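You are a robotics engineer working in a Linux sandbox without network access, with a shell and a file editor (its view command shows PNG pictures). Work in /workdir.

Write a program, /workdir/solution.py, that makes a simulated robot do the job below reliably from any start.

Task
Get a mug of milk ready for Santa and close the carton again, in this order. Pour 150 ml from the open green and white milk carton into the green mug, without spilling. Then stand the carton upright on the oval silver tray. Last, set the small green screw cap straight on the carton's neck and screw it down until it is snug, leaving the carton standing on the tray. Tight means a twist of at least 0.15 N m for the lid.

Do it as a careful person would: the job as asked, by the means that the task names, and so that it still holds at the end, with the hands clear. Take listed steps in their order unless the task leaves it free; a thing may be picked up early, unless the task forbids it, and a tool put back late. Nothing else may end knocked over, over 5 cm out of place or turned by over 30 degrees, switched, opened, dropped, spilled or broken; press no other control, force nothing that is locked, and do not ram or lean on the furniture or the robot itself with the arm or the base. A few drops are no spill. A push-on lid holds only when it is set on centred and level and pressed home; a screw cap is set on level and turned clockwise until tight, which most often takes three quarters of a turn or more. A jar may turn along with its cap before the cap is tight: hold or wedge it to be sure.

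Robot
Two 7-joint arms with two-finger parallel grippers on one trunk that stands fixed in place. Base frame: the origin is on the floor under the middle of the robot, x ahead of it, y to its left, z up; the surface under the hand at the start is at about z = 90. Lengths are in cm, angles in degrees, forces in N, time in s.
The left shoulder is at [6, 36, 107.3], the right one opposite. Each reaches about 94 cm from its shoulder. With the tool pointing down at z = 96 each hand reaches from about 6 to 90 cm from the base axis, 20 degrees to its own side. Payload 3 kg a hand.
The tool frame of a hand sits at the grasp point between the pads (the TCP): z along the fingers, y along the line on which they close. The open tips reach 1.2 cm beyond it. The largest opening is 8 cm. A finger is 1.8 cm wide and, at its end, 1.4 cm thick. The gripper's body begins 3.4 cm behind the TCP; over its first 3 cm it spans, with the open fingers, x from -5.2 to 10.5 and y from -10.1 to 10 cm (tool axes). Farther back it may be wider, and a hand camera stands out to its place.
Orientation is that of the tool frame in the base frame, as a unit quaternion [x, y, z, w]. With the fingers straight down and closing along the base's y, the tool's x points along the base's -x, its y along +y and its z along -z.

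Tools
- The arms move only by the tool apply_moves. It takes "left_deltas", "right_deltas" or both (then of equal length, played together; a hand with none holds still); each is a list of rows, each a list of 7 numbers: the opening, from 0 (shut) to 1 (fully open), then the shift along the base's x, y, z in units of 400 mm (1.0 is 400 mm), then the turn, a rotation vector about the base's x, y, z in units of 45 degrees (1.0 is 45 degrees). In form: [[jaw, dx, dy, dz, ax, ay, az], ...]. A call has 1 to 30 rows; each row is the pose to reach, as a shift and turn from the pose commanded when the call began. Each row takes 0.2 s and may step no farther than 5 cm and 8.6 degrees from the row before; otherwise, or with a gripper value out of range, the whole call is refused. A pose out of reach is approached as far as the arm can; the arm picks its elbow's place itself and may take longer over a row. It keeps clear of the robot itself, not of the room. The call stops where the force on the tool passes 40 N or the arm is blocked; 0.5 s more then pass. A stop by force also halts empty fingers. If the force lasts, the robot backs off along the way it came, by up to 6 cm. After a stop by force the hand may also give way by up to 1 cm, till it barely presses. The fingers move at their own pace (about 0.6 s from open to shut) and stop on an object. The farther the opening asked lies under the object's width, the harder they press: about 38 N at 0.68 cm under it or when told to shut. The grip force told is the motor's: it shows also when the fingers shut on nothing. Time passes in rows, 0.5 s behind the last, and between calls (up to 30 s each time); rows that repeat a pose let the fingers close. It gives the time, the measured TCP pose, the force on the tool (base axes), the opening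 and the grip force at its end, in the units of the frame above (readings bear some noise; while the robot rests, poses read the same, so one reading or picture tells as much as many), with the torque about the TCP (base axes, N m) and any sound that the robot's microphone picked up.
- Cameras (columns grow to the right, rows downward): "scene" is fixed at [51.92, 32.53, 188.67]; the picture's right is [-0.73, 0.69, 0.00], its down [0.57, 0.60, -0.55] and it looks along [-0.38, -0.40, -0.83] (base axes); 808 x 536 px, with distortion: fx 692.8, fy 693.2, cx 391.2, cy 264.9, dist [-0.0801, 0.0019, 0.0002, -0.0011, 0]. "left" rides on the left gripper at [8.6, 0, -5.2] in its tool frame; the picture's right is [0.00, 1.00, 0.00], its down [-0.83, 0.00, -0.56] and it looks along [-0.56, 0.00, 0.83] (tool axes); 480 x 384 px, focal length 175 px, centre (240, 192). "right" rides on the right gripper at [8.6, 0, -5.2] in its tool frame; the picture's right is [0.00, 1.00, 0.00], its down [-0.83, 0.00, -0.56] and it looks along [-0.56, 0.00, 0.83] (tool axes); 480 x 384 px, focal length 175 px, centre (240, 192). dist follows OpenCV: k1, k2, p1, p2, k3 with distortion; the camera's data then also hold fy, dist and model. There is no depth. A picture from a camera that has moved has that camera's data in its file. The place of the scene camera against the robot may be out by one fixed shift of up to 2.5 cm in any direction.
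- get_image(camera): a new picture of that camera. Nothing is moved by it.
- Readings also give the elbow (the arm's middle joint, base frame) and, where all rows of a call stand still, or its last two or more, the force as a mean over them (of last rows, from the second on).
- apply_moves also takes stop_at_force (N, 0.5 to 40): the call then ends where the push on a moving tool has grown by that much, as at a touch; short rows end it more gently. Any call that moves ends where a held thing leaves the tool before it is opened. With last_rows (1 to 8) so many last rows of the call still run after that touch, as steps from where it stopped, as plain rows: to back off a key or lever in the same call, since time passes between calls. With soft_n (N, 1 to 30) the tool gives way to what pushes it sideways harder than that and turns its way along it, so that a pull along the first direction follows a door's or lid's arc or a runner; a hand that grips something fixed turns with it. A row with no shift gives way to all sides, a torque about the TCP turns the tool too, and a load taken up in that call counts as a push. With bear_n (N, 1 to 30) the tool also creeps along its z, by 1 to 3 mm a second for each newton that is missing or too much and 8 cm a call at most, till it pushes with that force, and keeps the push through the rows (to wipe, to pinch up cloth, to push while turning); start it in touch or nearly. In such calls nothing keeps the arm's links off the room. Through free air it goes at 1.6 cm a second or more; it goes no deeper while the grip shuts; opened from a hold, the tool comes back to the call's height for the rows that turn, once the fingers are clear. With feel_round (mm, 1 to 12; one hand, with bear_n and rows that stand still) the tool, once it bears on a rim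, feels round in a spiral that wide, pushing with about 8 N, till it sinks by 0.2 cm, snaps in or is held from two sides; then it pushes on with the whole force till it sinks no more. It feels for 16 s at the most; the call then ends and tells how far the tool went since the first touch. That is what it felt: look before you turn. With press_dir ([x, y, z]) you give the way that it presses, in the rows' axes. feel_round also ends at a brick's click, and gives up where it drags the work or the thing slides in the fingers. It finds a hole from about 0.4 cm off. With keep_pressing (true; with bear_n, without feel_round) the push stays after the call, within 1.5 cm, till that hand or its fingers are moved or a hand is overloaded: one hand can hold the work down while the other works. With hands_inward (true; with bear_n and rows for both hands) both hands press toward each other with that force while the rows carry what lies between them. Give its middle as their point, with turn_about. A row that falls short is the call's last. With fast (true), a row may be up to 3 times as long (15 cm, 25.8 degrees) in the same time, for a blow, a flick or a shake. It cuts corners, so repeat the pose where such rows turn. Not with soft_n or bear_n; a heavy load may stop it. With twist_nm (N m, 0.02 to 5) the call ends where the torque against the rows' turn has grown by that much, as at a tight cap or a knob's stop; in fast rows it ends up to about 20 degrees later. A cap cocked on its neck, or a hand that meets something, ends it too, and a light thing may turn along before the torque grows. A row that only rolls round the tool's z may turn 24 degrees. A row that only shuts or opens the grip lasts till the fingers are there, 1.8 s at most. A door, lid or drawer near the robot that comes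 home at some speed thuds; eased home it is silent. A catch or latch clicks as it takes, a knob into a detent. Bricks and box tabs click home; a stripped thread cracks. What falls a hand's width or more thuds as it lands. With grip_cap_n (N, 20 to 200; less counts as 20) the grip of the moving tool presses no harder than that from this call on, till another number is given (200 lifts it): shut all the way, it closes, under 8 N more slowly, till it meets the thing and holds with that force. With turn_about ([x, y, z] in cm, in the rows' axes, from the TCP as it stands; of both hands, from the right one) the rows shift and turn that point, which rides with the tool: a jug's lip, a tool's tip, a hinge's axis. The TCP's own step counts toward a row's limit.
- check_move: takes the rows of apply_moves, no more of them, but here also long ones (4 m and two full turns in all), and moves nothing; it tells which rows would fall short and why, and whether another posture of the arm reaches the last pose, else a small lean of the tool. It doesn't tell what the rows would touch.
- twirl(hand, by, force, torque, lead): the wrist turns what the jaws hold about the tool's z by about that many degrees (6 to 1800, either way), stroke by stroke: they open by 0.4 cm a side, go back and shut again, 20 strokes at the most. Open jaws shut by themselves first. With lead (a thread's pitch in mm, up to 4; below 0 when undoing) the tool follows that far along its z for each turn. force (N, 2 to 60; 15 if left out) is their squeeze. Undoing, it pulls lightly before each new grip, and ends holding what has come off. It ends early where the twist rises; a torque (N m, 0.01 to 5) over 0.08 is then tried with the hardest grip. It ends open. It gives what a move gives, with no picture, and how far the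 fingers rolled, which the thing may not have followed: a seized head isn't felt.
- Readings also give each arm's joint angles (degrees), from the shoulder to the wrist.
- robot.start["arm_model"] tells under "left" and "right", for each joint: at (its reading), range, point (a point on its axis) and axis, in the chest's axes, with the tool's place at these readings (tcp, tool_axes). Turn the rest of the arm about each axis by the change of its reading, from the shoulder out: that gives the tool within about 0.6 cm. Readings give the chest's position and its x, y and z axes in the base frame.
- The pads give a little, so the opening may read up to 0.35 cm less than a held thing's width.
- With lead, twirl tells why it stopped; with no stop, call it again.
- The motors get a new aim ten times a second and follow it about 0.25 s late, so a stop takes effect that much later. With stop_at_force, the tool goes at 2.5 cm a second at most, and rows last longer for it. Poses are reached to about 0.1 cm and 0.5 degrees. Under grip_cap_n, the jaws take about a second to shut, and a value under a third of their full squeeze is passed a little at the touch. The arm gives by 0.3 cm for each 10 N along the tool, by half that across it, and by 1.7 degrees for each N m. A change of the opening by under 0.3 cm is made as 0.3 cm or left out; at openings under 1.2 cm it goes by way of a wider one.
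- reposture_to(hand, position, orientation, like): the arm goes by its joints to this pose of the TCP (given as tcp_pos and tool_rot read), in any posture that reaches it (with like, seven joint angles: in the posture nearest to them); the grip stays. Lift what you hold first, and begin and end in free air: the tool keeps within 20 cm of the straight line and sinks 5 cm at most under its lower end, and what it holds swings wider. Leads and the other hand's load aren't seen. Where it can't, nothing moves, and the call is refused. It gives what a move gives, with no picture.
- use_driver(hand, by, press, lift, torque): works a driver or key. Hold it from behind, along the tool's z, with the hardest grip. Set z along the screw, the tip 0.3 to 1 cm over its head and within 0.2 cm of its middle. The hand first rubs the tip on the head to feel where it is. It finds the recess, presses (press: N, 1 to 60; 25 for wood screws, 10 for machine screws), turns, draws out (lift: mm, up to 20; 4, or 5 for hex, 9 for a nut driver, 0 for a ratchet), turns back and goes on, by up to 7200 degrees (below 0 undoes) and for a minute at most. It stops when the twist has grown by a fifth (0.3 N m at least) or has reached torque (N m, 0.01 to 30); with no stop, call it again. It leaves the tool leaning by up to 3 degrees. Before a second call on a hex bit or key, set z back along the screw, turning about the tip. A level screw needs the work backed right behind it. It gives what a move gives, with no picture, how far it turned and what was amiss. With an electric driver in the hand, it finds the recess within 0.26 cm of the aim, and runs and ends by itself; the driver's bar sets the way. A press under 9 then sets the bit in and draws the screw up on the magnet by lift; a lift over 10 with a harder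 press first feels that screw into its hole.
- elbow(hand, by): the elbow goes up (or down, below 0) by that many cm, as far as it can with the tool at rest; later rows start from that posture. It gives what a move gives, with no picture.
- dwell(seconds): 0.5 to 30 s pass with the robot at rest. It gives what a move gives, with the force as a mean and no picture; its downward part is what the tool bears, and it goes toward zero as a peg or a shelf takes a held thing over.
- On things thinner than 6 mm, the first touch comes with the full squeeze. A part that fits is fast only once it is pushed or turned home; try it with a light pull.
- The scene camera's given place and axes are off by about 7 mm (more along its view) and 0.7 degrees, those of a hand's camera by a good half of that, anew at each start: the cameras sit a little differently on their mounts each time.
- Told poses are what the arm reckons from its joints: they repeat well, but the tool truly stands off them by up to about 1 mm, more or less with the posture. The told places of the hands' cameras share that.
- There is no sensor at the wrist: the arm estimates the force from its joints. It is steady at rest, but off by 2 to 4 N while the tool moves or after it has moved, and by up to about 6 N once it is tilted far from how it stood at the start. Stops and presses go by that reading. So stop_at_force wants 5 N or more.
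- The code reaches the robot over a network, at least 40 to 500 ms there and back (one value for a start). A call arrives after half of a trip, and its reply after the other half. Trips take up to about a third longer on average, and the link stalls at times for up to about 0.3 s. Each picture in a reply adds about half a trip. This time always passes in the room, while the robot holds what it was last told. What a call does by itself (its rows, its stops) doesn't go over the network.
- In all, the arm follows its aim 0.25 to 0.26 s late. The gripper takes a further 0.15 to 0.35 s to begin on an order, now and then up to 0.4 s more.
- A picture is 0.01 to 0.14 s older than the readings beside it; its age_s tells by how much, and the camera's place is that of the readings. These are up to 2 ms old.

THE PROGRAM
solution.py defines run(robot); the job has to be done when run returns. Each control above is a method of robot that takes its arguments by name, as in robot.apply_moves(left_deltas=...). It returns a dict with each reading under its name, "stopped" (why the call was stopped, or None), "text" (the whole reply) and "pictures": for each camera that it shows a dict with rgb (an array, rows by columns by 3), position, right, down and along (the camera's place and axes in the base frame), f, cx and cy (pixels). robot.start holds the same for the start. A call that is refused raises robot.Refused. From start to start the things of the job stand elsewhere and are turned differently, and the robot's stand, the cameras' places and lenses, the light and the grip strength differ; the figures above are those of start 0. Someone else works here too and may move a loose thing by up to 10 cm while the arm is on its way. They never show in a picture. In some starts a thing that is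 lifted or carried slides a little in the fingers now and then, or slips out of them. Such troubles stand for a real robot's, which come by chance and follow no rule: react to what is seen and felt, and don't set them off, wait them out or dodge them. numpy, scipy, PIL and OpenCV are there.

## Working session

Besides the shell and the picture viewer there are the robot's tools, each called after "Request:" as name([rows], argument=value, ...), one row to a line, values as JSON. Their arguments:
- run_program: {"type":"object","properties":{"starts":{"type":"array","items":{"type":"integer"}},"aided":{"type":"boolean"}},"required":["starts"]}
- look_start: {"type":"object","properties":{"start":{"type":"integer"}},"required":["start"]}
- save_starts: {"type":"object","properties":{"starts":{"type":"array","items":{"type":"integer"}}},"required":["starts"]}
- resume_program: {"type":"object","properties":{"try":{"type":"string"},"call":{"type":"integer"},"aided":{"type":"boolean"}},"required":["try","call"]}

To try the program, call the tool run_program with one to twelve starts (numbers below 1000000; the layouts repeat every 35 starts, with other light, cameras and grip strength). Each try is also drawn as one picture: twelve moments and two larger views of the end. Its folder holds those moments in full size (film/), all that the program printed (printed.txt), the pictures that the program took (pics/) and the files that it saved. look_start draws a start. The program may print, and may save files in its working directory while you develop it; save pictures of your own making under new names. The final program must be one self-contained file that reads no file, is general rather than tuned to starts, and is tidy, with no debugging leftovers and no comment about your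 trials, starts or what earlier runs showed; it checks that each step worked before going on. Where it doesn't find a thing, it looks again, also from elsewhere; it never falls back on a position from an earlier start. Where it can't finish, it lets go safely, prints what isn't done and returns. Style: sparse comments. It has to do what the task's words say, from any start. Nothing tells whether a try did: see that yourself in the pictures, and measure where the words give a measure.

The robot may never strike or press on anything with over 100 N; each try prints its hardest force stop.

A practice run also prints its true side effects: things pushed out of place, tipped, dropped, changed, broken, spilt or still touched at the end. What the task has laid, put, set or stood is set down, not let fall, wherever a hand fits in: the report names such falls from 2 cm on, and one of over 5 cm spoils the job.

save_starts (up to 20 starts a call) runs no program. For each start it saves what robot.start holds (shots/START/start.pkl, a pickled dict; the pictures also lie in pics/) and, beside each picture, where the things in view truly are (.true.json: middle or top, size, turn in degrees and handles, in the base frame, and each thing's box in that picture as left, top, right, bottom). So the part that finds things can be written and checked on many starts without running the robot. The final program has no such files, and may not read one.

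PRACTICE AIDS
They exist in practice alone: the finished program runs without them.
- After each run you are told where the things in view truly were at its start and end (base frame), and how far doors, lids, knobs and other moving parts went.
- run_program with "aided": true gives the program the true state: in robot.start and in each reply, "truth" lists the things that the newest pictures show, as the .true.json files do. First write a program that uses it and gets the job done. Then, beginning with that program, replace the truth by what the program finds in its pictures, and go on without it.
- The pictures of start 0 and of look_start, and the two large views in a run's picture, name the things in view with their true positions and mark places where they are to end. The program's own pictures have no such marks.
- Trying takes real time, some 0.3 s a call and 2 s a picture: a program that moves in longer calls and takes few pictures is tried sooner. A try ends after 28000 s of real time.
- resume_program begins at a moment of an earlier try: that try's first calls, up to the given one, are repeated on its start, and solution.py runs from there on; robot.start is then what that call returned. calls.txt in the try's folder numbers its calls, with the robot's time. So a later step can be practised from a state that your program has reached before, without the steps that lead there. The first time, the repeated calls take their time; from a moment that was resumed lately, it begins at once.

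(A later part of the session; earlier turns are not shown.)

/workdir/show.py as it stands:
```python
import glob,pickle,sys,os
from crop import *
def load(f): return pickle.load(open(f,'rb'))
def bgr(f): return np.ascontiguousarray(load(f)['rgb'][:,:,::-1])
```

View /workdir/v/a.png

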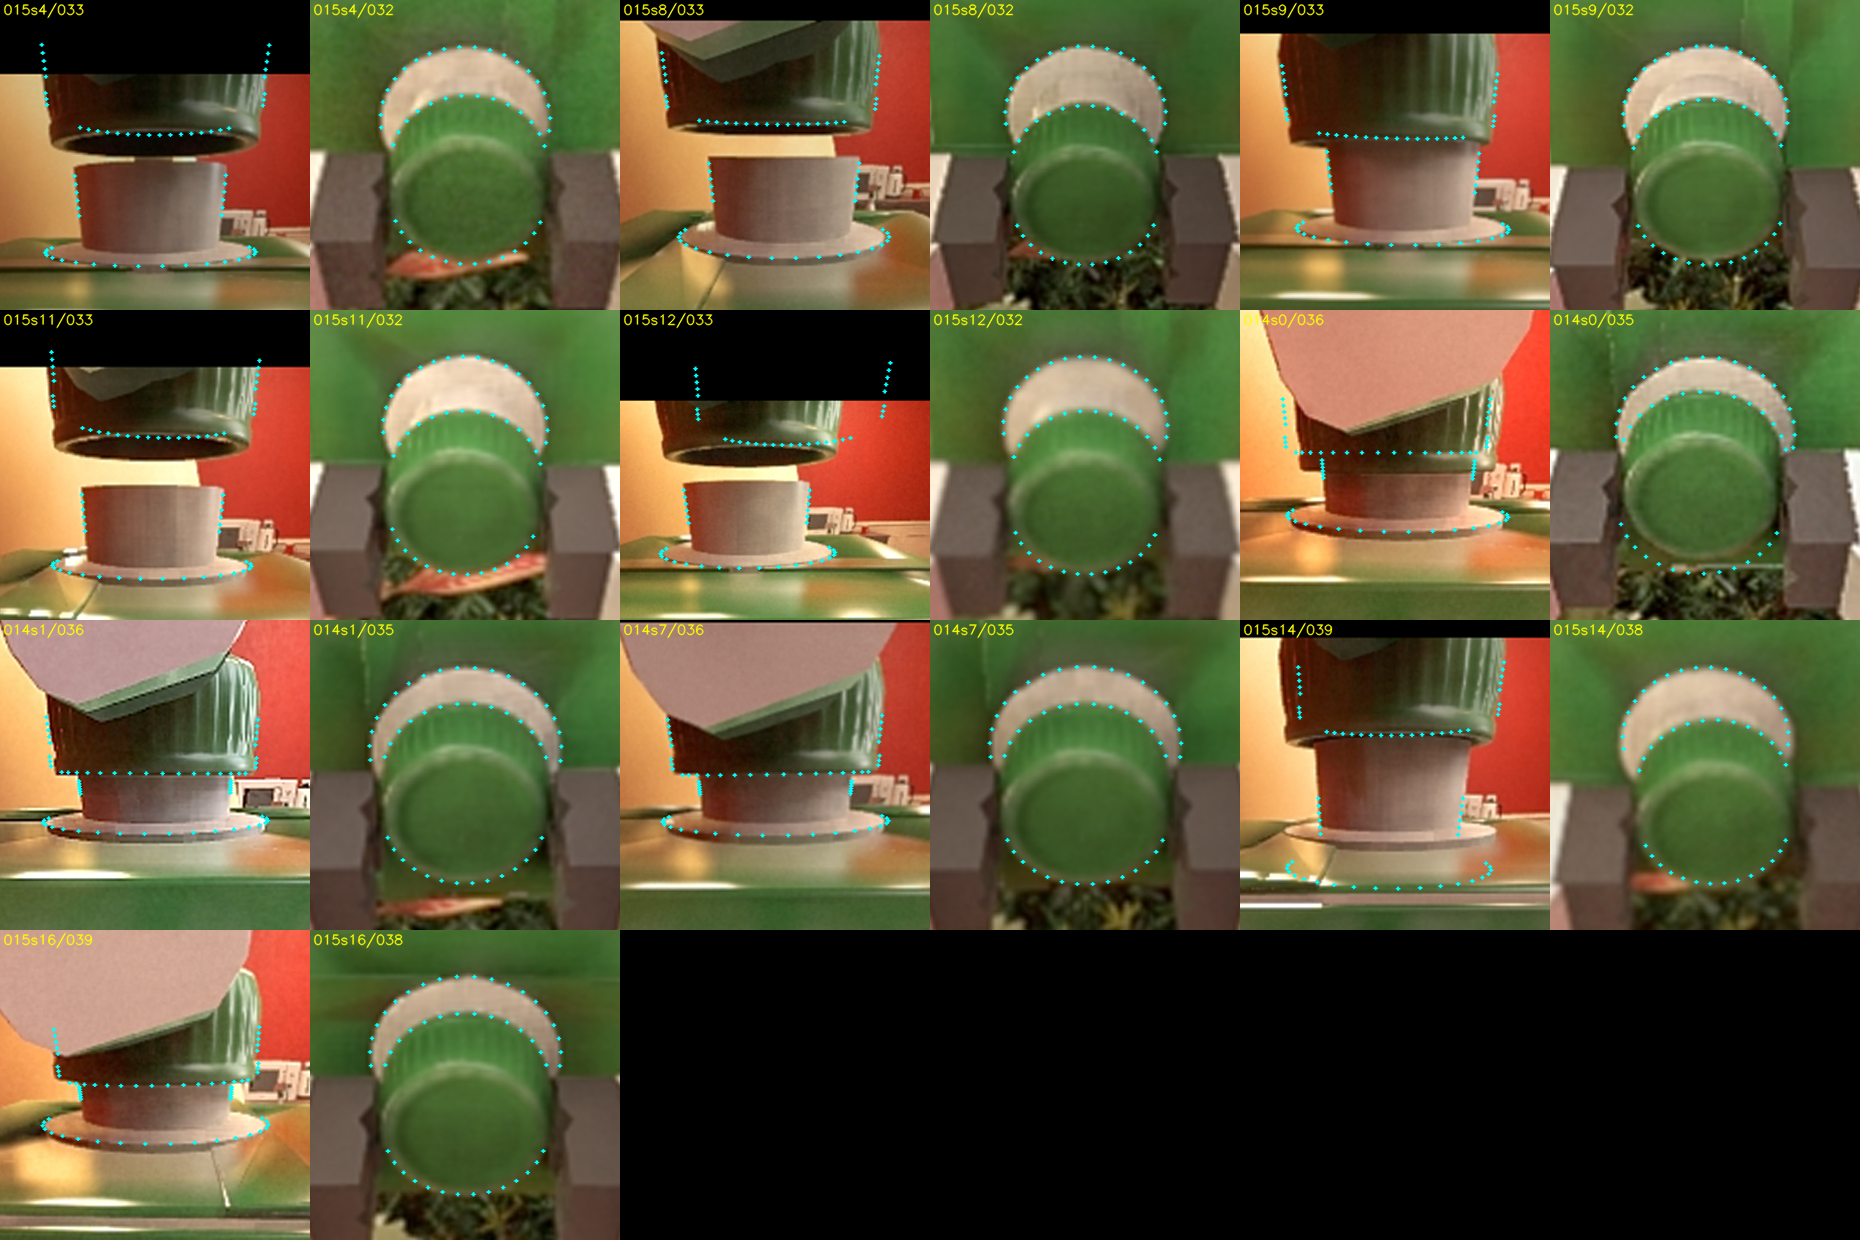

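```bash
cd /workdir && ls && ls src dev runs && cat src/p0_geo.py src/p1_view.py
```

```text
__pycache__
crop.py
dev
k1.py
kin.py
mont.py
pics
runs
shots
show.py
solution.py
src
start0
summ.py
t1.py
v
dev:
finger.pkl
fsfm.py
layouts.pkl
lib.py
t.py
t2.py
t3.py
v0.py

runs:
002_start1
004_start10
005_start13
006_start28
007_start13
008_start13
009_start13
010_start13
011_start13
012_start13
013_start18
014_start0
014_start1
014_start2
014_start3
014_start6
014_start7
015_start11
015_start12
015_start14
015_start15
015_start16
015_start17
015_start3
015_start4
015_start5
015_start6
015_start8
015_start9

src:
base0.py
c1.py
e1.py
e2.py
e3.py
e4.py
e5.py
e6.py
e7.py
e8.py
e9.py
p0_geo.py
p1_view.py
p2_things.py
p3_hand.py
"""Pour 150 ml of milk into the mug, stand the carton on the tray and screw its cap on.

The left hand holds the carton. The right hand watches the level in the mug and fits the cap.
Lengths are in cm and angles in degrees.
"""
from collections import namedtuple
from functools import cached_property

import cv2
import numpy as np
from scipy.spatial.transform import Rotation

UP = np.array([0.0, 0.0, 1.0])
FLAT = np.array([1.0, 1.0, 0.0])


class Trouble(Exception):
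    pass


# ---------------------------------------------------------------- geometry

def sin(a):
    return np.sin(np.radians(a))


def cos(a):
    return np.cos(np.radians(a))


def norm(v):
    return float(np.linalg.norm(v))


def unit(v):
    v = np.asarray(v, float)
    return v / np.maximum(np.linalg.norm(v, axis=-1, keepdims=True), 1e-9)


def wrap(a, period=360):
    return (a + period / 2) % period - period / 2


def heading(a):
    a = np.asarray(a, float)
    return np.stack([cos(a), sin(a), 0 * a], -1)


def bearing(v):
    return float(np.degrees(np.arctan2(v[1], v[0])))


def rotation(v):
    return Rotation.from_rotvec(np.asarray(v, float), degrees=True).as_matrix()


def turn_of(R):
    return Rotation.from_matrix(R).as_rotvec(degrees=True)


def frame(z, x):
    z = unit(z)
    x = unit(x - z * np.dot(x, z))
    return np.column_stack([x, np.cross(z, x), z])


def pointing_down(a):
    return frame(-UP, heading(a))


def pointing_level(a):
    return frame(heading(a), UP)


def segment(a, b, n=10):
    return np.linspace(np.asarray(a, float), np.asarray(b, float), n)


def arc(radius, z, start=0, end=360, n=48):
    return radius * heading(start + (np.arange(n) + 0.5) * (end - start) / n) + z * UP


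def grid(reach, step):
    ticks = [np.arange(-round(r / step), round(r / step) + 1) * step for r in reach]
    return np.stack(np.meshgrid(*ticks), -1).reshape(-1, len(ticks))

# ---------------------------------------------------------------- pictures

GREEN = np.array([-0.8, 0.9, -0.1])
LIGHT = np.array([0.4, 0.7, 0.6])
ANY = np.zeros(3)

CAMERA_PLACE = np.array([8.6, 0.0, -5.2])
CAMERA_DIP = 34.25
CAMERA_AXES = rotation([0, -CAMERA_DIP, 0]) @ rotation([0, 0, 90])

# Straight edges of one fully open finger and of the hand's body, in the tool frame.
FINGER_EDGES = np.array([
    [[0.86, 5.20, 0.975], [0.86, 4.15, 0.945]],
    [[0.87, 5.386, 0.60], [0.87, 5.393, -0.50]],
    [[0.87, 4.864, 0.60], [0.87, 4.878, -0.48]],
    [[0.60, 4.704, -0.63], [-0.60, 4.710, -0.624]],
    [[-0.865, 4.70, -0.555], [-0.865, 4.14, -0.548]],
    [[0.92, 5.748, -0.986], [1.011, 6.399, -2.104]],
    [[-0.895, 4.905, -0.95], [-1.007, 5.497, -1.926]],
    [[0.895, 4.956, -0.964], [1.006, 5.589, -2.089]],
    [[1.409, 4.30, -3.404], [1.409, 1.20, -3.404]]])


def sample(image, uv):
    count = uv.size // 2
    rows = np.resize(uv.astype(np.float32), (count // 1000 + 1, 1000, 2))
    out = cv2.remap(image, rows, None, cv2.INTER_LINEAR, borderMode=cv2.BORDER_REPLICATE)
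    return out.reshape((-1,) + image.shape[2:])[:count].reshape(uv.shape[:-1] + image.shape[2:])


class View:
    """A hand camera's picture, placed by the pose of the tool and the camera's mount on it."""

    def __init__(self, picture, place, axes, mount, opening=None):
        self.picture = picture
        self.image = cv2.GaussianBlur(picture["rgb"].astype(np.float32), (0, 0), 0.7)
        self.origin = place + axes @ (CAMERA_PLACE + mount[:3])
        self.axes = axes @ rotation(mount[3:]) @ CAMERA_AXES
        self.focal = picture["f"]
        self.centre = np.array([picture["cx"], picture["cy"]]) - 0.5
        self.clear = np.zeros(self.image.shape[:2], np.uint8)
        self.clear[2:-2, 2:-2] = 1
        if opening is not None:
            self.hide_hand(place, axes, opening / 2)

    def hide_hand(self, place, axes, half):
        def hide(points):
            uv = self.project(place + np.array(points) @ axes.T)
            cv2.fillConvexPoly(self.clear, cv2.convexHull(np.round(uv).astype(np.int32)), 0)

        for side in (-1, 1):
            for outline in ([(-0.1, 1.15), (1.55, 1.15), (1.7, -0.8), (-0.1, -0.8)],
                            [(0.6, -0.6), (1.75, -0.6), (2.7, -2.3), (2.7, -3.6), (1.0, -3.6)]):
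                hide([(x, side * (half + y), z) for y, z in outline for x in (-1.05, 1.05)])
        hide([(x, y, -3.3) for x in (1.45, -3.0) for y in (-12, 12)])

    def project(self, points):
        q = (points - self.origin) @ self.axes
        return self.centre + self.focal * q[..., :2] / np.maximum(q[..., 2:], 0.1)

    def shows(self, points):
        return self.shows_pixel(self.project(points))

    def shows_pixel(self, uv):
        u, v = np.moveaxis(np.round(uv).astype(int), -1, 0)
        rows, columns = self.clear.shape
        return self.clear[np.clip(v, 0, rows - 1), np.clip(u, 0, columns - 1)] > 0

    def colours(self, points):
        return sample(self.image, self.project(points))

    @cached_property
    def green(self):
        r, g, b = np.moveaxis(self.image, -1, 0)
        return np.clip((np.minimum(g - r + 0.35 * (g - b), g - b) / (g + 12) - 0.02) / 0.13, 0, 1)

    @cached_property
    def pale(self):
        """High on white and silver things, low on red wood and on green."""
        return np.log(self.image.min(2) + 12)

    def scale_at(self, point):
        return self.focal / norm(point - self.origin)

    def mean(self, feature, points, shifts):
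        """For each shift of the points, the feature's mean over those that show; NaN if few do."""
        uv = self.project(points + shifts[:, None])
        shown = self.shows_pixel(uv)
        total = (sample(feature, uv) * shown).sum(1)
        return np.where(shown.mean(1) > 0.4, total / np.maximum(shown.sum(1), 1), np.nan)


def best(score, shifts, count=1, apart=3.0):
    """The best scores that lie apart from each other, with their shifts."""
    score, found = np.nan_to_num(score, nan=-9.0), []
    for _ in range(count):
        k = score.argmax()
        found.append((score[k], shifts[k]))
        score[np.linalg.norm(shifts - shifts[k], axis=1) < apart] = -9.0
    return found


def flanks(eye, radius, low, high, n, tint=ANY):
    """The two outlines of a cylinder about z, as seen from the eye."""
    half = np.degrees(np.arccos(min(radius / max(norm(eye[:2]), 1e-6), 1)))
    line = segment(low * UP, high * UP, n)
    return [(line + radius * heading(bearing(eye) + a), line.mean(0), tint) for a in (-half, half)]


def placed(curves, place, axes):
    return [(place + points @ axes.T, place + axes @ inside, tint) for points, inside, tint in curves]


def outline(view, curves):
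    """Pixels, tangents, outward normals and tints of curves given as (points, a point inside, tint inside)."""
    uv, along, out, tint = [], [], [], []
    for points, inside, colour in curves:
        p = view.project(points)
        t = unit(np.gradient(p, axis=0))
        n = t[:, ::-1] * [1, -1]
        n *= np.where(((p - view.project(inside)) * n).sum(1) < 0, -1, 1)[:, None]
        uv.append(p), along.append(t), out.append(n), tint.append(np.tile(colour, (len(p), 1)))
    return [np.concatenate(a) for a in (uv, along, out, tint)]


def contrast(view, feature, curves, shifts, widths):
    """For each shift of the tinted curves, how much the feature drops across them, over widths in pixels."""
    curves = [curve for curve in curves if curve[2].any()]
    _, _, out, tint = outline(view, curves)
    uv = view.project(np.concatenate([curve[0] for curve in curves]) + shifts[:, None])
    drop = sum(sample(feature, uv - w * out) - sample(feature, uv + w * out) for w in widths) / len(widths)
    shown = view.shows_pixel(uv)
    return (np.tanh(2 * drop) * np.sign(tint[:, 1]) * shown).sum(1) / np.maximum(shown.sum(1), 0.7 * len(out))


def trace_edges(view, curves, reach):
    """Seek each curve's edge along its normals."""
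    uv, along, out, tint = outline(view, curves)
    steps = np.arange(-reach - 1, reach + 1.01, 0.5)
    line = uv[:, None] + out[:, None] * steps[:, None]
    profile = sum(sample(view.image, line + k * along[:, None]) for k in (-1, 0, 1)) / 3
    drop, steps = profile[:, :-2] - profile[:, 2:], steps[1:-1]
    edge = np.where(tint.any(1)[:, None], (drop * tint[:, None]).sum(2), np.linalg.norm(drop, axis=2))
    crest = (edge[:, 1:-1] >= edge[:, :-2]) & (edge[:, 1:-1] >= edge[:, 2:])
    merit = crest * np.sqrt(np.maximum(edge[:, 1:-1], 0)) * np.exp(-0.5 * (steps[1:-1] / reach) ** 2)
    k, i = np.arange(len(uv)), merit.argmax(1) + 1
    a, b, c = edge[k, i - 1], edge[k, i], edge[k, i + 1]
    shift = steps[i] + np.clip(0.25 * (a - c) / np.minimum(a - 2 * b + c, -1e-6), -0.25, 0.25)
    shown = view.shows_pixel(uv + 2 * out) & view.shows_pixel(uv - 2 * out)
    strength = np.clip((b - 2.5) / 5, 0, 1) * crest[k, i - 1] * shown
    return uv + out * shift[:, None], out, strength, shown


def fit_edges(views, model, guess, spread, reaches=(5, 3, 2, 1.5)):
    """Fit the curves of model(x, view) to the edges in the views.

    Returns x, the share of the shown points that lie on an edge, and the share that shows.
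    """
    guess, spread = np.array(guess, float), np.array(spread, float)
    x = guess.copy()
    for reach in reaches:
        traced = [trace_edges(view, model(x, view), reach) for view in views]
        found, out, strength, shown = (np.concatenate(a) for a in zip(*traced))

        def miss(y):
            uv = [view.project(np.concatenate([c[0] for c in model(y, view)])) for view in views]
            return ((np.concatenate(uv) - found) * out).sum(1)

        r = miss(x)
        slope = np.column_stack([(miss(x + d) - r) * 1e3 for d in np.diag(spread * 1e-3)])
        step = np.zeros(len(x))
        for width in (reach, reach / 2, reach / 3, reach / 3):
            w = strength / (1 + ((r + slope @ step) / width) ** 2) ** 2
            step = -np.linalg.solve(slope.T @ (slope * w[:, None]) + np.eye(len(x)),
                                    slope.T @ (w * r) + (x - guess) / spread)
        x = x + step * spread
    good = (np.abs(miss(x)) < 1.0) & (strength > 0.3)
    return x, good.sum() / max(shown.sum(), 1), shown.mean()


def find_mount(pictures):
    """How a camera truly sits on its hand, from the edges of the open fingers in its pictures."""
    lines = [segment(a * side, b * side, 7) for side in ([1, 1, 1], [1, -1, 1]) for a, b in FINGER_EDGES]
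    views = [View(p, np.zeros(3), np.eye(3), np.zeros(6)) for p in pictures]

    def model(x, view):
        R = rotation(x[3:])
        return [((line - CAMERA_PLACE - x[:3]) @ R + CAMERA_PLACE, UP, ANY) for line in lines]

    across, along = np.arange(-1.2, 1.21, 0.08), np.arange(-1.8, 1.81, 0.15)
    shifts = np.stack(np.meshgrid(across, across, along), -1).reshape(-1, 3) @ CAMERA_AXES.T
    score = np.zeros(len(shifts))
    slopes = [[cv2.Sobel(v.image, -1, *d) / 8 for d in ((1, 0), (0, 1))] for v in views]
    for line in lines:
        t = unit(np.diff(views[0].project(line[[0, -1]]), axis=0))[0]
        edge = np.mean([np.minimum(np.linalg.norm(gx * t[1] - gy * t[0], axis=2), 15)
                        - 0.5 * np.minimum(np.linalg.norm(gx * t[0] + gy * t[1], axis=2), 15)
                        for gx, gy in slopes], 0).astype(np.float32)
        score += sample(edge, views[0].project(line[::2, None] - shifts)).sum(0)
    guess = np.r_[shifts[score.argmax()], 0, 0, 0]
    mount, support, _ = fit_edges(views, model, guess, [1.0] * 3 + [0.6] * 3, (4, 3, 2, 1.5))
    return mount, support



Fit = namedtuple("Fit", "place axes contrast support")


def fit_green(view, edges_for, place, attitudes, axes, reach, spread):
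    """Fit the edges of a green thing near a place, in one of the attitudes. Reach and spread go by the axes."""
    scale = view.scale_at(place)
    step = max(0.1, 1.4 / scale)
    shifts = grid(reach, step) @ axes.T
    tried, fits = [], []
    for R in attitudes:
        edges = placed(edges_for((view.origin - place) @ R), place, R)
        tried.append((*best(contrast(view, view.green, edges, shifts, (0.8 * step * scale, 2 * step * scale)),
                            shifts)[0], R))
    for _, shift, R in sorted(tried, key=lambda t: -t[0])[:3]:
        edges = edges_for((view.origin - place - shift) @ R)

        def pose(x):
            return place + shift + axes @ x[:3], axes @ rotation(x[3:]) @ axes.T @ R

        x, support, _ = fit_edges([view], lambda x, _: placed(edges, *pose(x)), np.zeros(6), spread,
                                  (max(3, 0.2 * scale), max(2.5, 0.12 * scale), 2, 1.5))
        sharp = contrast(view, view.green, placed(edges, *pose(x)), np.zeros((1, 3)), (2, 3))[0]
        fits.append(Fit(*pose(x), sharp, support))
    return max(fits, key=lambda fit: fit.contrast + fit.support)
```

```bash
cd /workdir && cat src/p2_things.py src/p3_hand.py
```

```text
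# ---------------------------------------------------------------- the carton

TABLE = 90.0

# The carton's frame lies in the middle of the neck's mouth: z up, x through a side with a flap.
CARTON_HEIGHT = 23.23
CARTON_WIDTH = 6.7
ROOF = -1.15
FLANGE, FLANGE_RADIUS = -1.01, 1.65
NECK_RADIUS = 1.08


def neck_edges(eye):
    near = bearing(eye)
    edges = [(arc(FLANGE_RADIUS, FLANGE, near - 100, near + 100, 20), FLANGE * UP, -GREEN)]
    if eye[2] < 1.5 * norm(eye[:2]):
        edges += flanks(eye, NECK_RADIUS, -0.55, -0.08, 5)
        rim = near + (180 if eye[2] > 0 else 0)
        edges.append((arc(NECK_RADIUS, 0, rim - 65, rim + 65, 10), -0.5 * UP, ANY))
    return edges


def carton_edges(eye):
    """The edges of the carton's upper end that the eye sees."""
    edges = neck_edges(eye)
    for quarter in range(4):
        R, flap = rotation([0, 0, 90 * quarter]), quarter % 2 == 0
        half = 3.47 if flap else 3.3
        if (eye @ R)[0] < half + 0.1 * norm(eye):
            lines = [segment([half, 1.6 * s, ROOF], [half, 3.1 * s, ROOF], 5) for s in (-1, 1)]
            inside = np.array([0, 0, ROOF - 0.3 * (eye[2] < 0.5 * norm(eye))])
        elif flap:
            lines = [segment([3.56, 2.85 * s, -1.4], [3.56, 0.28 * s, -4.0], 10) for s in (-1, 1)]
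            inside = np.array([half, 0, ROOF])
        else:
            lines = [segment([half, -2.8, -1.76], [half, 2.8, -1.76], 16)]
            inside = np.array([half, 0, ROOF])
        edges += placed([(line, inside, GREEN) for line in lines], np.zeros(3), R)
    return edges


def fit_carton(view, *search):
    fit = fit_green(view, carton_edges, *search)
    fit_carton.q = fit.contrast, fit.support
    return fit if fit.contrast > 0.2 and fit.support > 0.35 and fit.contrast + fit.support > 0.75 else None


def standing_carton(view, top, side, reach=1.5, turns=(0, 90)):
    """The pose of the upright carton near a guess of its top and of a side's heading, or None."""
    return fit_carton(view, top, [rotation((side + a) * UP) for a in turns], np.eye(3), (reach, reach, 0),
                      (0.5, 0.5, 0.07, 0.05, 0.05, 4))


def find_carton(view, floor=TABLE):
    middle = view.origin * FLAT + (floor + CARTON_HEIGHT) * UP
    shifts = grid((25, 35, 0), 0.5)
    rings = [view.mean(view.green, middle + arc(radius, ROOF, n=12), shifts) for radius in (1.0, 2.7, 5.6)]
    for _, shift in best(rings[1] - (rings[0] + rings[2]) / 2, shifts, 3):
        found = standing_carton(view, middle + shift, 0, 0.8, range(0, 180, 6))
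        if found:
            return found
    return None


def held_carton(view, top, carton, tool):
    """The pose of the carton in the fingers, which may have slid from the pose given; or None."""
    return fit_carton(view, top, [carton], tool, (3.6, 0, 0.6), (0.4, 0.1, 0.3, 0.5, 0.3, 0.5))


# ---------------------------------------------------------------- the mug, the tray and the cap

MUG_RIM, MUG_RADIUS = TABLE + 9.5, 3.85
TRAY_RIM, TRAY_HALVES = TABLE + 3.2, np.array([16.25, 10.6, 1.0])
CAP_RADIUS, CAP_HEIGHT = 1.35, 1.15


def green_spokes(view, mug, radii):
    spokes = mug + heading(np.arange(0, 360, 3))[:, None] * radii[:, None] - 2 * UP
    return (sample(view.green, view.project(spokes)) * view.shows(spokes)).mean(1)


def rim_of(mug, radius=MUG_RADIUS):
    return [(mug + arc(radius, 0, n=60), mug, LIGHT)]


def fit_mug(view, guess, reach):
    """The middle of the mug's rim within reach of a guess, or None."""
    guess = guess * FLAT + MUG_RIM * UP
    scale = view.scale_at(guess)
    shifts = grid((reach, reach, 0), max(0.12, 1.5 / scale))
    fits = []
    for score, shift in best(contrast(view, view.pale, rim_of(guess), shifts, (1.5, 3)), shifts, 3 if reach > 3 else 1):
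        x, support, shown = fit_edges([view], lambda x, _: rim_of(x[:3], x[3]), [*(guess + shift), MUG_RADIUS],
                                      (0.5, 0.5, 0.02, 0.4 / scale), (3, 2, 1.5))
        outside = green_spokes(view, x[:3], np.linspace(4.5, 6.0, 4)).max()
        fit_mug.q = score, support, shown, outside
        if support > 0.6 and shown > 0.5 and outside > 0.3:
            fits.append((score + support, x[:3], fit_mug.q))
    if fits: fit_mug.q = (*max(fits, key=lambda f: f[0])[2], len(fits))
    return max(fits, key=lambda f: f[0])[1] if fits else None


def find_handle(view, mug):
    """The heading of the mug's handle as seen from above, or None."""
    green = green_spokes(view, mug, np.linspace(4.8, 7.0, 8))
    score = sum(np.roll(green, k) for k in (-1, 0, 1)) / 3 - np.maximum(np.roll(green, 8), np.roll(green, -8)) / 2
    find_handle.q = score.max()
    return 3.0 * score.argmax() if score.max() > 0.3 else None


def oval(x):
    middle = np.array([x[0], x[1], TRAY_RIM])
    return [(middle + (arc(1, 0, n=72) * TRAY_HALVES) @ rotation([0, 0, x[2]]).T, middle, LIGHT)]


def fit_tray(view, guess, reach):
    """The middle of the tray within reach of a guess and the heading of its length, or None."""
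    shifts = grid((reach, reach, 0), 0.7)
    tried = [(*best(contrast(view, view.pale, oval([*guess[:2], turn]), shifts, (3,)), shifts)[0], turn)
             for turn in range(0, 180, 10)]
    score, shift, turn = max(tried, key=lambda t: t[0])
    x, support, shown = fit_edges([view], lambda x, _: oval(x), [*(guess + shift)[:2], turn], (1, 1, 6), (4, 3, 3))
    fit_tray.q = score, support, shown
    return (np.array([x[0], x[1], TRAY_RIM]), x[2]) if score > 0.4 and support > 0.3 and shown > 0.6 else None


def cap_outline(eye):
    """The cap as seen from above. Its frame lies in the middle of its lower rim."""
    near = bearing(eye)
    return [(arc(1.2, CAP_HEIGHT - 0.05, near + 100, near + 260, 14), CAP_HEIGHT * UP, GREEN),
            (arc(CAP_RADIUS, 0.05, near - 80, near + 80, 14), np.zeros(3), GREEN)]


def cap_skirt(eye):
    """The lower part of the cap as seen from its side."""
    rim = bearing(eye) + (0 if eye[2] > 0 else 180)
    return ([(arc(CAP_RADIUS - 0.04, 0, rim - 62, rim + 62, 16), 0.5 * UP, GREEN)]
            + flanks(eye, CAP_RADIUS, 0.06, 0.16, 3, GREEN) + flanks(eye, CAP_RADIUS - 0.03, 0.3, 0.55, 5, GREEN))


def lying_cap(view, guess, reach):
    """The foot of the cap that lies at the height of the guess and within reach of it, or None."""
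    shifts = grid((reach, reach, 0), max(0.1, 1.2 / view.scale_at(guess)))
    rings = [view.mean(view.green, guess + arc(radius, CAP_HEIGHT / 2, n=12), shifts) for radius in (0.7, 2.3)]
    fits = [fit_green(view, cap_outline, guess + shift, [np.eye(3)], np.eye(3), (0.6, 0.6, 0), [0.5] * 2 + [0.02] * 4)
            for score, shift in best(rings[0] - rings[1], shifts, 4) if score > 0.6]
    fit = max(fits, key=lambda f: f.contrast + f.support, default=None)
    lying_cap.q = (fit.contrast, fit.support, len(fits), sorted([f.contrast + f.support for f in fits] + [0])[-2]) if fit else None
    return fit.place if fit and fit.contrast > 0.7 and fit.support > 0.55 else None


def sight_axes(view, point):
    """Axes with x along the level line of sight to the point and z up."""
    return rotation(bearing(point - view.origin) * UP)


def cap_from_side(view, top):
    """The cap's offset from the neck's mouth, sideways and up, and its roll, in the view's axes; or None."""
    axes = sight_axes(view, top)
    cap = fit_green(view, cap_skirt, top + 0.1 * UP, [np.eye(3)], axes, (0, 0.7, 1.0), (0.2, 0.3, 0.3, 4, 0.3, 0.01))
    bare = min((cap.place - top)[2] - 0.1, -0.08)

    def neck_below(eye):
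        return neck_edges(eye)[:1] + flanks(eye, NECK_RADIUS, min(-0.55, bare - 0.15), bare, 6)

    neck = fit_green(view, neck_below, top, [np.eye(3)], axes, (0, 0, 0), (0.2, 0.2, 0.02, 0.01, 0.01, 0.01))
    cap_from_side.q = cap.contrast, cap.support, neck.support
    cap_from_side.fits = cap, neck, neck_below
    if cap.contrast < 0.3 or cap.support < 0.4 or neck.support < 0.3:
        return None
    offset = (cap.place - neck.place) @ sight_axes(view, neck.place)
    return offset[1], (cap.place - top)[2], turn_of(cap.axes) @ axes[:, 0]


def cap_from_above(view, top, foot):
    """The cap's sideways offset from the neck, in the view's axes; or None."""
    axes, spread = sight_axes(view, top), (0.4, 0.3, 0.1, 0.01, 0.01, 0.01)
    neck = fit_green(view, lambda eye: neck_edges(eye)[:1], top, [np.eye(3)], axes, (0.6, 0.6, 0), spread)
    cap = fit_green(view, lambda eye: cap_outline(eye)[1:], foot, [np.eye(3)], axes, (0.6, 0.2, 0), spread)
    cap_from_above.q = neck.contrast, neck.support, cap.contrast, cap.support
    cap_from_above.fits = cap, neck
    if min(neck.support, cap.support) < 0.5:
        return None
    return (cap.place - neck.place) @ sight_axes(view, neck.place)[:, 1]


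# ---------------------------------------------------------------- the hands

def looking_down(eye):
    axes = pointing_down(180) @ rotation([0, CAMERA_DIP, 0])
    return np.asarray(eye, float) - axes @ CAMERA_PLACE, axes


def row_count(shift, turn, step, swing):
    return max(1, int(np.ceil(max(norm(shift) / step, norm(turn) / swing))))


def eased(count):
    """Shares of the way for a move that begins and ends gently, no step being over 1 / count."""
    if count < 2:
        return np.ones(1)
    speed = np.minimum(np.minimum(np.arange(1, count + 3), np.arange(count + 2, 0, -1)), 3)
    return np.cumsum(speed) / speed.sum()


class Hand:
    def __init__(self, robot, readings, name):
        self.robot, self.readings, self.name = robot, readings, name
        self.jaw = 1.0
        self.open_pictures = [robot.start["pictures"][name]]
        self.mount = find_mount(self.open_pictures)[0]

    @property
    def place(self):
        return np.array(self.readings[self.name + "_tcp_pos"], float)

    @property
    def axes(self):
        return Rotation.from_quat(self.readings[self.name + "_tool_rot"]).as_matrix()

    @property
    def opening(self):
        return self.readings[self.name + "_gripper_width"]

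    def note(self, reply):
        self.readings.update(reply)
        return reply["stopped"]

    def look(self):
        picture = self.robot.get_image(camera=self.name)["pictures"][self.name]
        if self.opening > 7.97 and len(self.open_pictures) < 3:
            self.open_pictures.append(picture)
            self.mount = find_mount(self.open_pictures)[0]
        return View(picture, self.place, self.axes, self.mount, self.opening)

    def rows(self, poses):
        place, axes = self.place, self.axes
        return {self.name + "_deltas": [
            [self.jaw, *((p - place) / 40).tolist(), *(turn_of(R @ axes.T) / 45).tolist()] for p, R in poses]}

    def reaches(self, poses):
        return "every row is in reach" in self.robot.check_move(**self.rows(poses))["text"]

    def play(self, poses, **options):
        """Go through the poses, one to a row. Returns why the hand was stopped, if it was."""
        for first in range(0, len(poses), 30):
            stopped = self.note(self.robot.apply_moves(**self.rows(poses[first:first + 30]), **options))
            if stopped:
                return stopped
        return None

    def line_to(self, place, axes, step, swing, ease):
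        start, turned = self.place, self.axes
        shift = np.zeros(3) if place is None else place - start
        turn = np.zeros(3) if axes is None else turn_of(axes @ turned.T)
        count = row_count(shift, turn, step, swing)
        shares = eased(count) if ease else np.arange(1, count + 1) / count
        return [(start + s * shift, rotation(s * turn) @ turned) for s in shares]

    def move(self, place=None, axes=None, step=3.5, swing=6.5):
        self.follow(self.line_to(place, axes, step, swing, True))

    def follow(self, poses):
        stopped = self.play(poses)
        place, axes = poses[-1]
        if stopped or norm(self.place - place) > 1.0 or norm(turn_of(self.axes @ axes.T)) > 4:
            raise Trouble(f"the {self.name} hand did not get where it should: {stopped or 'out of reach'}")

    def rise_to(self, z, **pace):
        if self.place[2] < z - 0.3:
            self.move(self.place * FLAT + z * UP, **pace)

    def touch_down(self, depth, step, force):
        """Go down until something is touched, and tell whether it was."""
        return bool(self.play(self.line_to(self.place - depth * UP, None, step, 5, False), stop_at_force=force))

    def grip(self, opening, **options):
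        self.jaw = float(opening) / 8
        self.play([(self.place, self.axes)] * 4, **options)
```

```bash
cd /workdir && cat src/c1.py dev/lib.py dev/t3.py
```

```text
# collection with truth
import pickle, time
np.set_printoptions(precision=2,suppress=True,linewidth=200)
def run(robot):
    S=dict(robot.start); L=Hand(robot,S,'left'); R=Hand(robot,S,'right')
    T={t['name']:t for t in robot.start['truth']}; n=[0]; O={}
    def look(h,name):
        rep=robot.get_image(camera=h.name); P=dict(rep['pictures'][h.name]); P['state']={k:v for k,v in S.items() if k not in('pictures','truth','text','arm_model')}
        for t in rep.get('truth',[]):
            if t['name'] in T and norm(np.array(t['centre'][:2])-T[t['name']]['centre'][:2])>0.5 and t['name'] in ('milk carton','mug','silver tray','lid'): (h.jaw>0 or t['name'] in ('mug','silver tray')) and print('CHANGED',name,t['name'],T[t['name']]['centre'],T[t['name']]['yaw'],t['centre'],t['yaw'],t['tilt'])
            T[t['name']]=t
        for hh,nm in ((L,'milk carton'),(R,'lid')):
            if hh.jaw==0 and any(t['name']==nm for t in rep.get('truth',[])):
                o=hh.axes.T@(np.array(T[nm]['centre'])-hh.place)
                if nm not in O or norm(o-O[nm])>.25: print('INHAND',name,nm,o,T[nm]['tilt'],S['time']); O[nm]=o
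        P['truth']=dict(T); P['hand']=h.name; P['mount']=h.mount; n[0]+=1
        pickle.dump(P,open(f'im_{n[0]:03d}_{name}.pkl','wb'))
    def xy(name): return np.array(T[name]['centre'])*FLAT
    def mug(): return xy('mug')-1.9*heading(T['mug']['yaw'])
    def top(): return xy('milk carton')+UP*T['milk carton']['foot_top_z'][1]
    def take(side,depth,stages):
        d=heading(side)
        for back,rise in stages:
            L.move(top()-back*d+rise*UP,pointing_level(side)); look(L,f'near{back}')
        L.move(top()-.6*d-depth*UP,step=1.5); look(L,'between')
        L.grip(0); look(L,'gripped')
    try:
        R.rise_to(137); R.move(*looking_down([33,-35,146])); look(R,'survey_right')
        L.rise_to(135); L.move(*looking_down([31,2,145])); look(L,'survey')
        L.move(*looking_down(mug()+131*UP)); look(L,'mug')
        direction=bearing(top()-[6,36,0]); side=(T['milk carton']['yaw']+140)%90-140
        print('side',side,'dir',direction)
        def fine(side):
            d=heading(side); A=pointing_level(side)
            return side<direction-22 and L.reaches([(top()-12*d+12*UP,A),(top()-12*d+4*UP,A),(top()-9*d-8*UP,A),(top()-8*UP,A)])
        if not fine(side):
            want=np.clip(direction-55,-130,-100); side=want+wrap(side-want,90)
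            L.move(top()+14*UP,pointing_down(side-90)); look(L,'above14')
            L.move(top()+4*UP); look(L,'above4')
            L.move(top()-2.9*UP,step=1.5); look(L,'astride'); L.grip(0); print('width',L.opening,S['left_joint angles'])
            L.move(L.place+.6*UP); L.move(axes=pointing_down(want-90),swing=4); print(L.touch_down(1.0,.25,8),L.place); L.grip(8); L.move(L.place+14*UP); look(L,'above_after')
            side=want+wrap(T['milk carton']['yaw']-want,90)
        L.move(top()-10*heading(side)+14*UP,pointing_level(side)); print(S['left_joint angles'],S['left_elbow'])
        take(side,7.8,[(10,7),(7,-2),(6,-7.8)])
        L.move(L.place+3*UP,step=1); look(L,'lifted')
        L.move(L.place+9*UP,step=2); look(L,'carried')
        m=mug(); hp=np.clip(-90-m[1],-115,-88); d=heading(hp); a=heading(hp-90)
        def pose(tilt,floor=97):
            ax=UP*cos(tilt)+a*sin(tilt); lo=a*cos(tilt)-UP*sin(tilt); A=frame(d,ax)
            z=max(23.3*cos(tilt)+2.55*sin(tilt)+floor,103.6)
            lip=m-(.9+max(0,60-tilt)*.15)*a-0.6*d+z*UP
            return lip-0.9*lo-A@np.array([7.8,0,.6]),A
        L.move(*pose(0,102),step=2.5,swing=4)
        L.follow([pose(t,102) for t in 50*eased(14)]); look(L,'tilt50')
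        v=heading(hp+150); x=heading(hp+60); eye=m-8.5*v+110.5*UP; A=frame(v*sin(25)-UP*cos(25)+.25*x,x); p=eye-A@CAMERA_PLACE
        R.move(np.array([38,-28,135.]),pointing_down(240))
        R.move(p-8*v+15*UP,A); look(R,'prewatch'); R.move(p,A); look(R,'watch')
        print('q',S['left_joint angles'],S['right_joint angles'])
        R.move(p-8*v+15*UP,A); R.move(*looking_down([31,-27,142])); look(R,'tray')
        L.follow([pose(t,102) for t in 50-50*eased(14)]); look(L,'upright')
        R.move(np.array([44,-45,140.]),pointing_down(200))
        g=xy('silver tray')+4*heading(100); d=heading(-100)
        L.move((g-10*d)+L.place[2]*UP,pointing_level(-100),step=2.5,swing=4); look(L,'before_tray')
        L.move(g-.6*d+111.5*UP,step=2); L.move(L.place-3*UP,step=1); print(L.touch_down(3.5,.25,8),L.place); look(L,'stood')
        L.grip(8); L.move(L.place-7*d,step=1.5); look(L,'released')
        L.move(np.array([42,3,118.]),pointing_level(-110))
        R.move(*looking_down([31,-20,138])); look(R,'cap_survey')
        A=rotation([-14,0,0])@pointing_down(270)
        R.move(xy('lid')+124*UP,A); look(R,'cap124')
        for z in (104,95):
            R.move(xy('lid')+[0,.25,z],A); look(R,f'cap{z}')
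        R.move(xy('lid')+[0,.25,91.6],step=1); R.grip(0,grip_cap_n=20); look(R,'cap_gripped'); print('width',R.opening)
        R.move(R.place+4*UP,step=1); look(R,'cap_lifted'); 
        R.rise_to(123); A=rotation([0,0,-100])@A; off=rotation([0,0,-100])@[0,.25,0]
        R.move(top()+off+7*UP); R.move(axes=A); look(R,'hover')
        take(-100,8.8,[(10,-5),(6,-8.8)])
        R.move(top()+off+2.3*UP,step=1); look(R,'over_r'); look(L,'over_l'); print('q',S['left_joint angles'],S['right_joint angles'])
        R.move(top()+off+1.9*UP,step=1); look(R,'over_r'); look(L,'over_l')
        print(R.touch_down(1.2,.1,6),R.place-top()); look(R,'seat_r'); look(L,'seat_l')
    except Exception as e:
        import traceback; print([f.lineno for f in traceback.extract_tb(e.__traceback__)],S['time'],e,S['left_joint angles'],S['right_joint angles'])
import sys,glob,os,pickle; sys.path[:0]=['/workdir']
src=''.join(open(f).read() for f in sorted(glob.glob('/workdir/src/p[0-9]_*.py')))
exec(compile(src,'sol','exec'))
from show import load,crop,mont
np.set_printoptions(precision=3,suppress=True,linewidth=200)
def pose_of(S,h): return np.array(S[h+'_tcp_pos'],float),Rotation.from_quat(S[h+'_tool_rot']).as_matrix()
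def view_of(f,mount,h=None):
    P=load(f); h=h or ('left' if 'left' in os.path.basename(f) else 'right'); S=P['state']
    v=View(P,*pose_of(S,h),mount,S[h+'_gripper_width']); v.state=S; return v
_M={}
def start_mount(n,h):
    if (n,h) not in _M: _M[n,h]=find_mount([load(f'/workdir/shots/{n}/start.pkl')['pictures'][h]])[0]
    return _M[n,h]
def draw(v,curves,k=3,box=None,gamma=.8,size=None):
    uv=np.concatenate([v.project(c[0] if isinstance(c,tuple) else c) for c in curves]) if len(curves) else np.zeros((0,2))
    if box is None:
        c=(uv.min(0)+uv.max(0))/2; r=np.ptp(uv,axis=0).max()*.65+4
    else: c=np.array(box[:2],float); r=box[2]
    size=size or 600; k=size/2/r
    im=crop(np.clip(255*(v.picture['rgb'][:,:,::-1]/255.)**gamma,0,255).astype(np.uint8),c[0],c[1],r,size)
    for p in uv: cv2.circle(im,tuple(np.round(((p-c)*k+size/2)*8).astype(int).clip(-10**5,10**5)),12,(255,255,0),-1,cv2.LINE_AA,3)
    return im
def pics(name,runs='01[45]'):
    fs=[f for f in glob.glob(f'/workdir/runs/{runs}_start*/im_*.pkl') if os.path.basename(f)[7:-4]==name]
    return sorted(fs,key=lambda f:(int(f.split('_start')[1].split('/')[0]),f))
def tag(f): return f.split('/')[-2].replace('_start','s')+'/'+os.path.basename(f)[3:6]
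def vw(f):
    P=load(f); v=View(P,*pose_of(P['state'],P['hand']),P['mount'],P['state'][P['hand']+'_gripper_width']); v.state=P['state']; v.truth=P.get('truth'); v.tag=tag(f); v.tcp=pose_of(P['state'],P['hand']); return v
def sheet(ims,cols,out='v/a.png',labels=None):
    ims=[np.ascontiguousarray(i) for i in ims]
    for i,l in zip(ims,labels or []): cv2.putText(i,str(l),(3,14),0,.45,(0,255,255),1,cv2.LINE_AA)
    ims+=[ims[0]*0]*(-len(ims)%cols)
    cv2.imwrite('/workdir/'+out,np.vstack([np.hstack(ims[i:i+cols]) for i in range(0,len(ims),cols)]))
def tmug(T): return np.array(T['mug']['centre'])*FLAT-1.9*heading(T['mug']['yaw'])
def ttop(T): return np.array(T['milk carton']['centre'])*FLAT+UP*(T['milk carton']['centre'][2]+11.65)
from lib import *
ims=[];lab=[]; np.set_printoptions(precision=2)
for fl in pics('over_l')+pics('seat_l'):
    n=int(os.path.basename(fl)[3:6]); fr=glob.glob(os.path.dirname(fl)+f'/im_{n-1:03d}_*')[0]
    l,r=vw(fl),vw(fr); T=l.truth; top=ttop(T)*FLAT+115.16*UP; p,R=l.tcp
    c=fit_carton(l,top,[rotation(T['milk carton']['yaw']*UP)],R,(.5,0,.5),(.4,.1,.3,.5,.3,.5))
    if c is None: print('no carton',l.tag,fit_carton.q); continue
    s=cap_from_side(l,c.place); foot=np.array(T['lid']['centre'])-.57*UP
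    a=cap_from_above(r,c.place,c.place+UP*(s[1] if s else .3))
    if '2' in sys.argv or s is None or (a is None and 'over' in fl) or n%2==1 or 'seat' in fl: print(l.tag,fl[-10:-4],'side',s and np.array(s),np.array(cap_from_side.q),'above',a and round(a,2),np.array(cap_from_above.q),'truth',(foot-top)@sight_axes(l,top))
    if len(ims)<24 and n%3==0:
        cap,neck,nb=cap_from_side.fits
        ims.append(draw(l,placed(cap_skirt((l.origin-cap.place)@cap.axes),*cap[:2])+placed(nb(l.origin-neck.place),*neck[:2]),size=310)); lab.append(l.tag)
        cap,neck=cap_from_above.fits
        ims.append(draw(r,placed(cap_outline(r.origin-cap.place),*cap[:2])+placed(neck_edges(r.origin-neck.place)[:1],*neck[:2]),size=310)); lab.append(r.tag)
sheet(ims,6,labels=lab)
```

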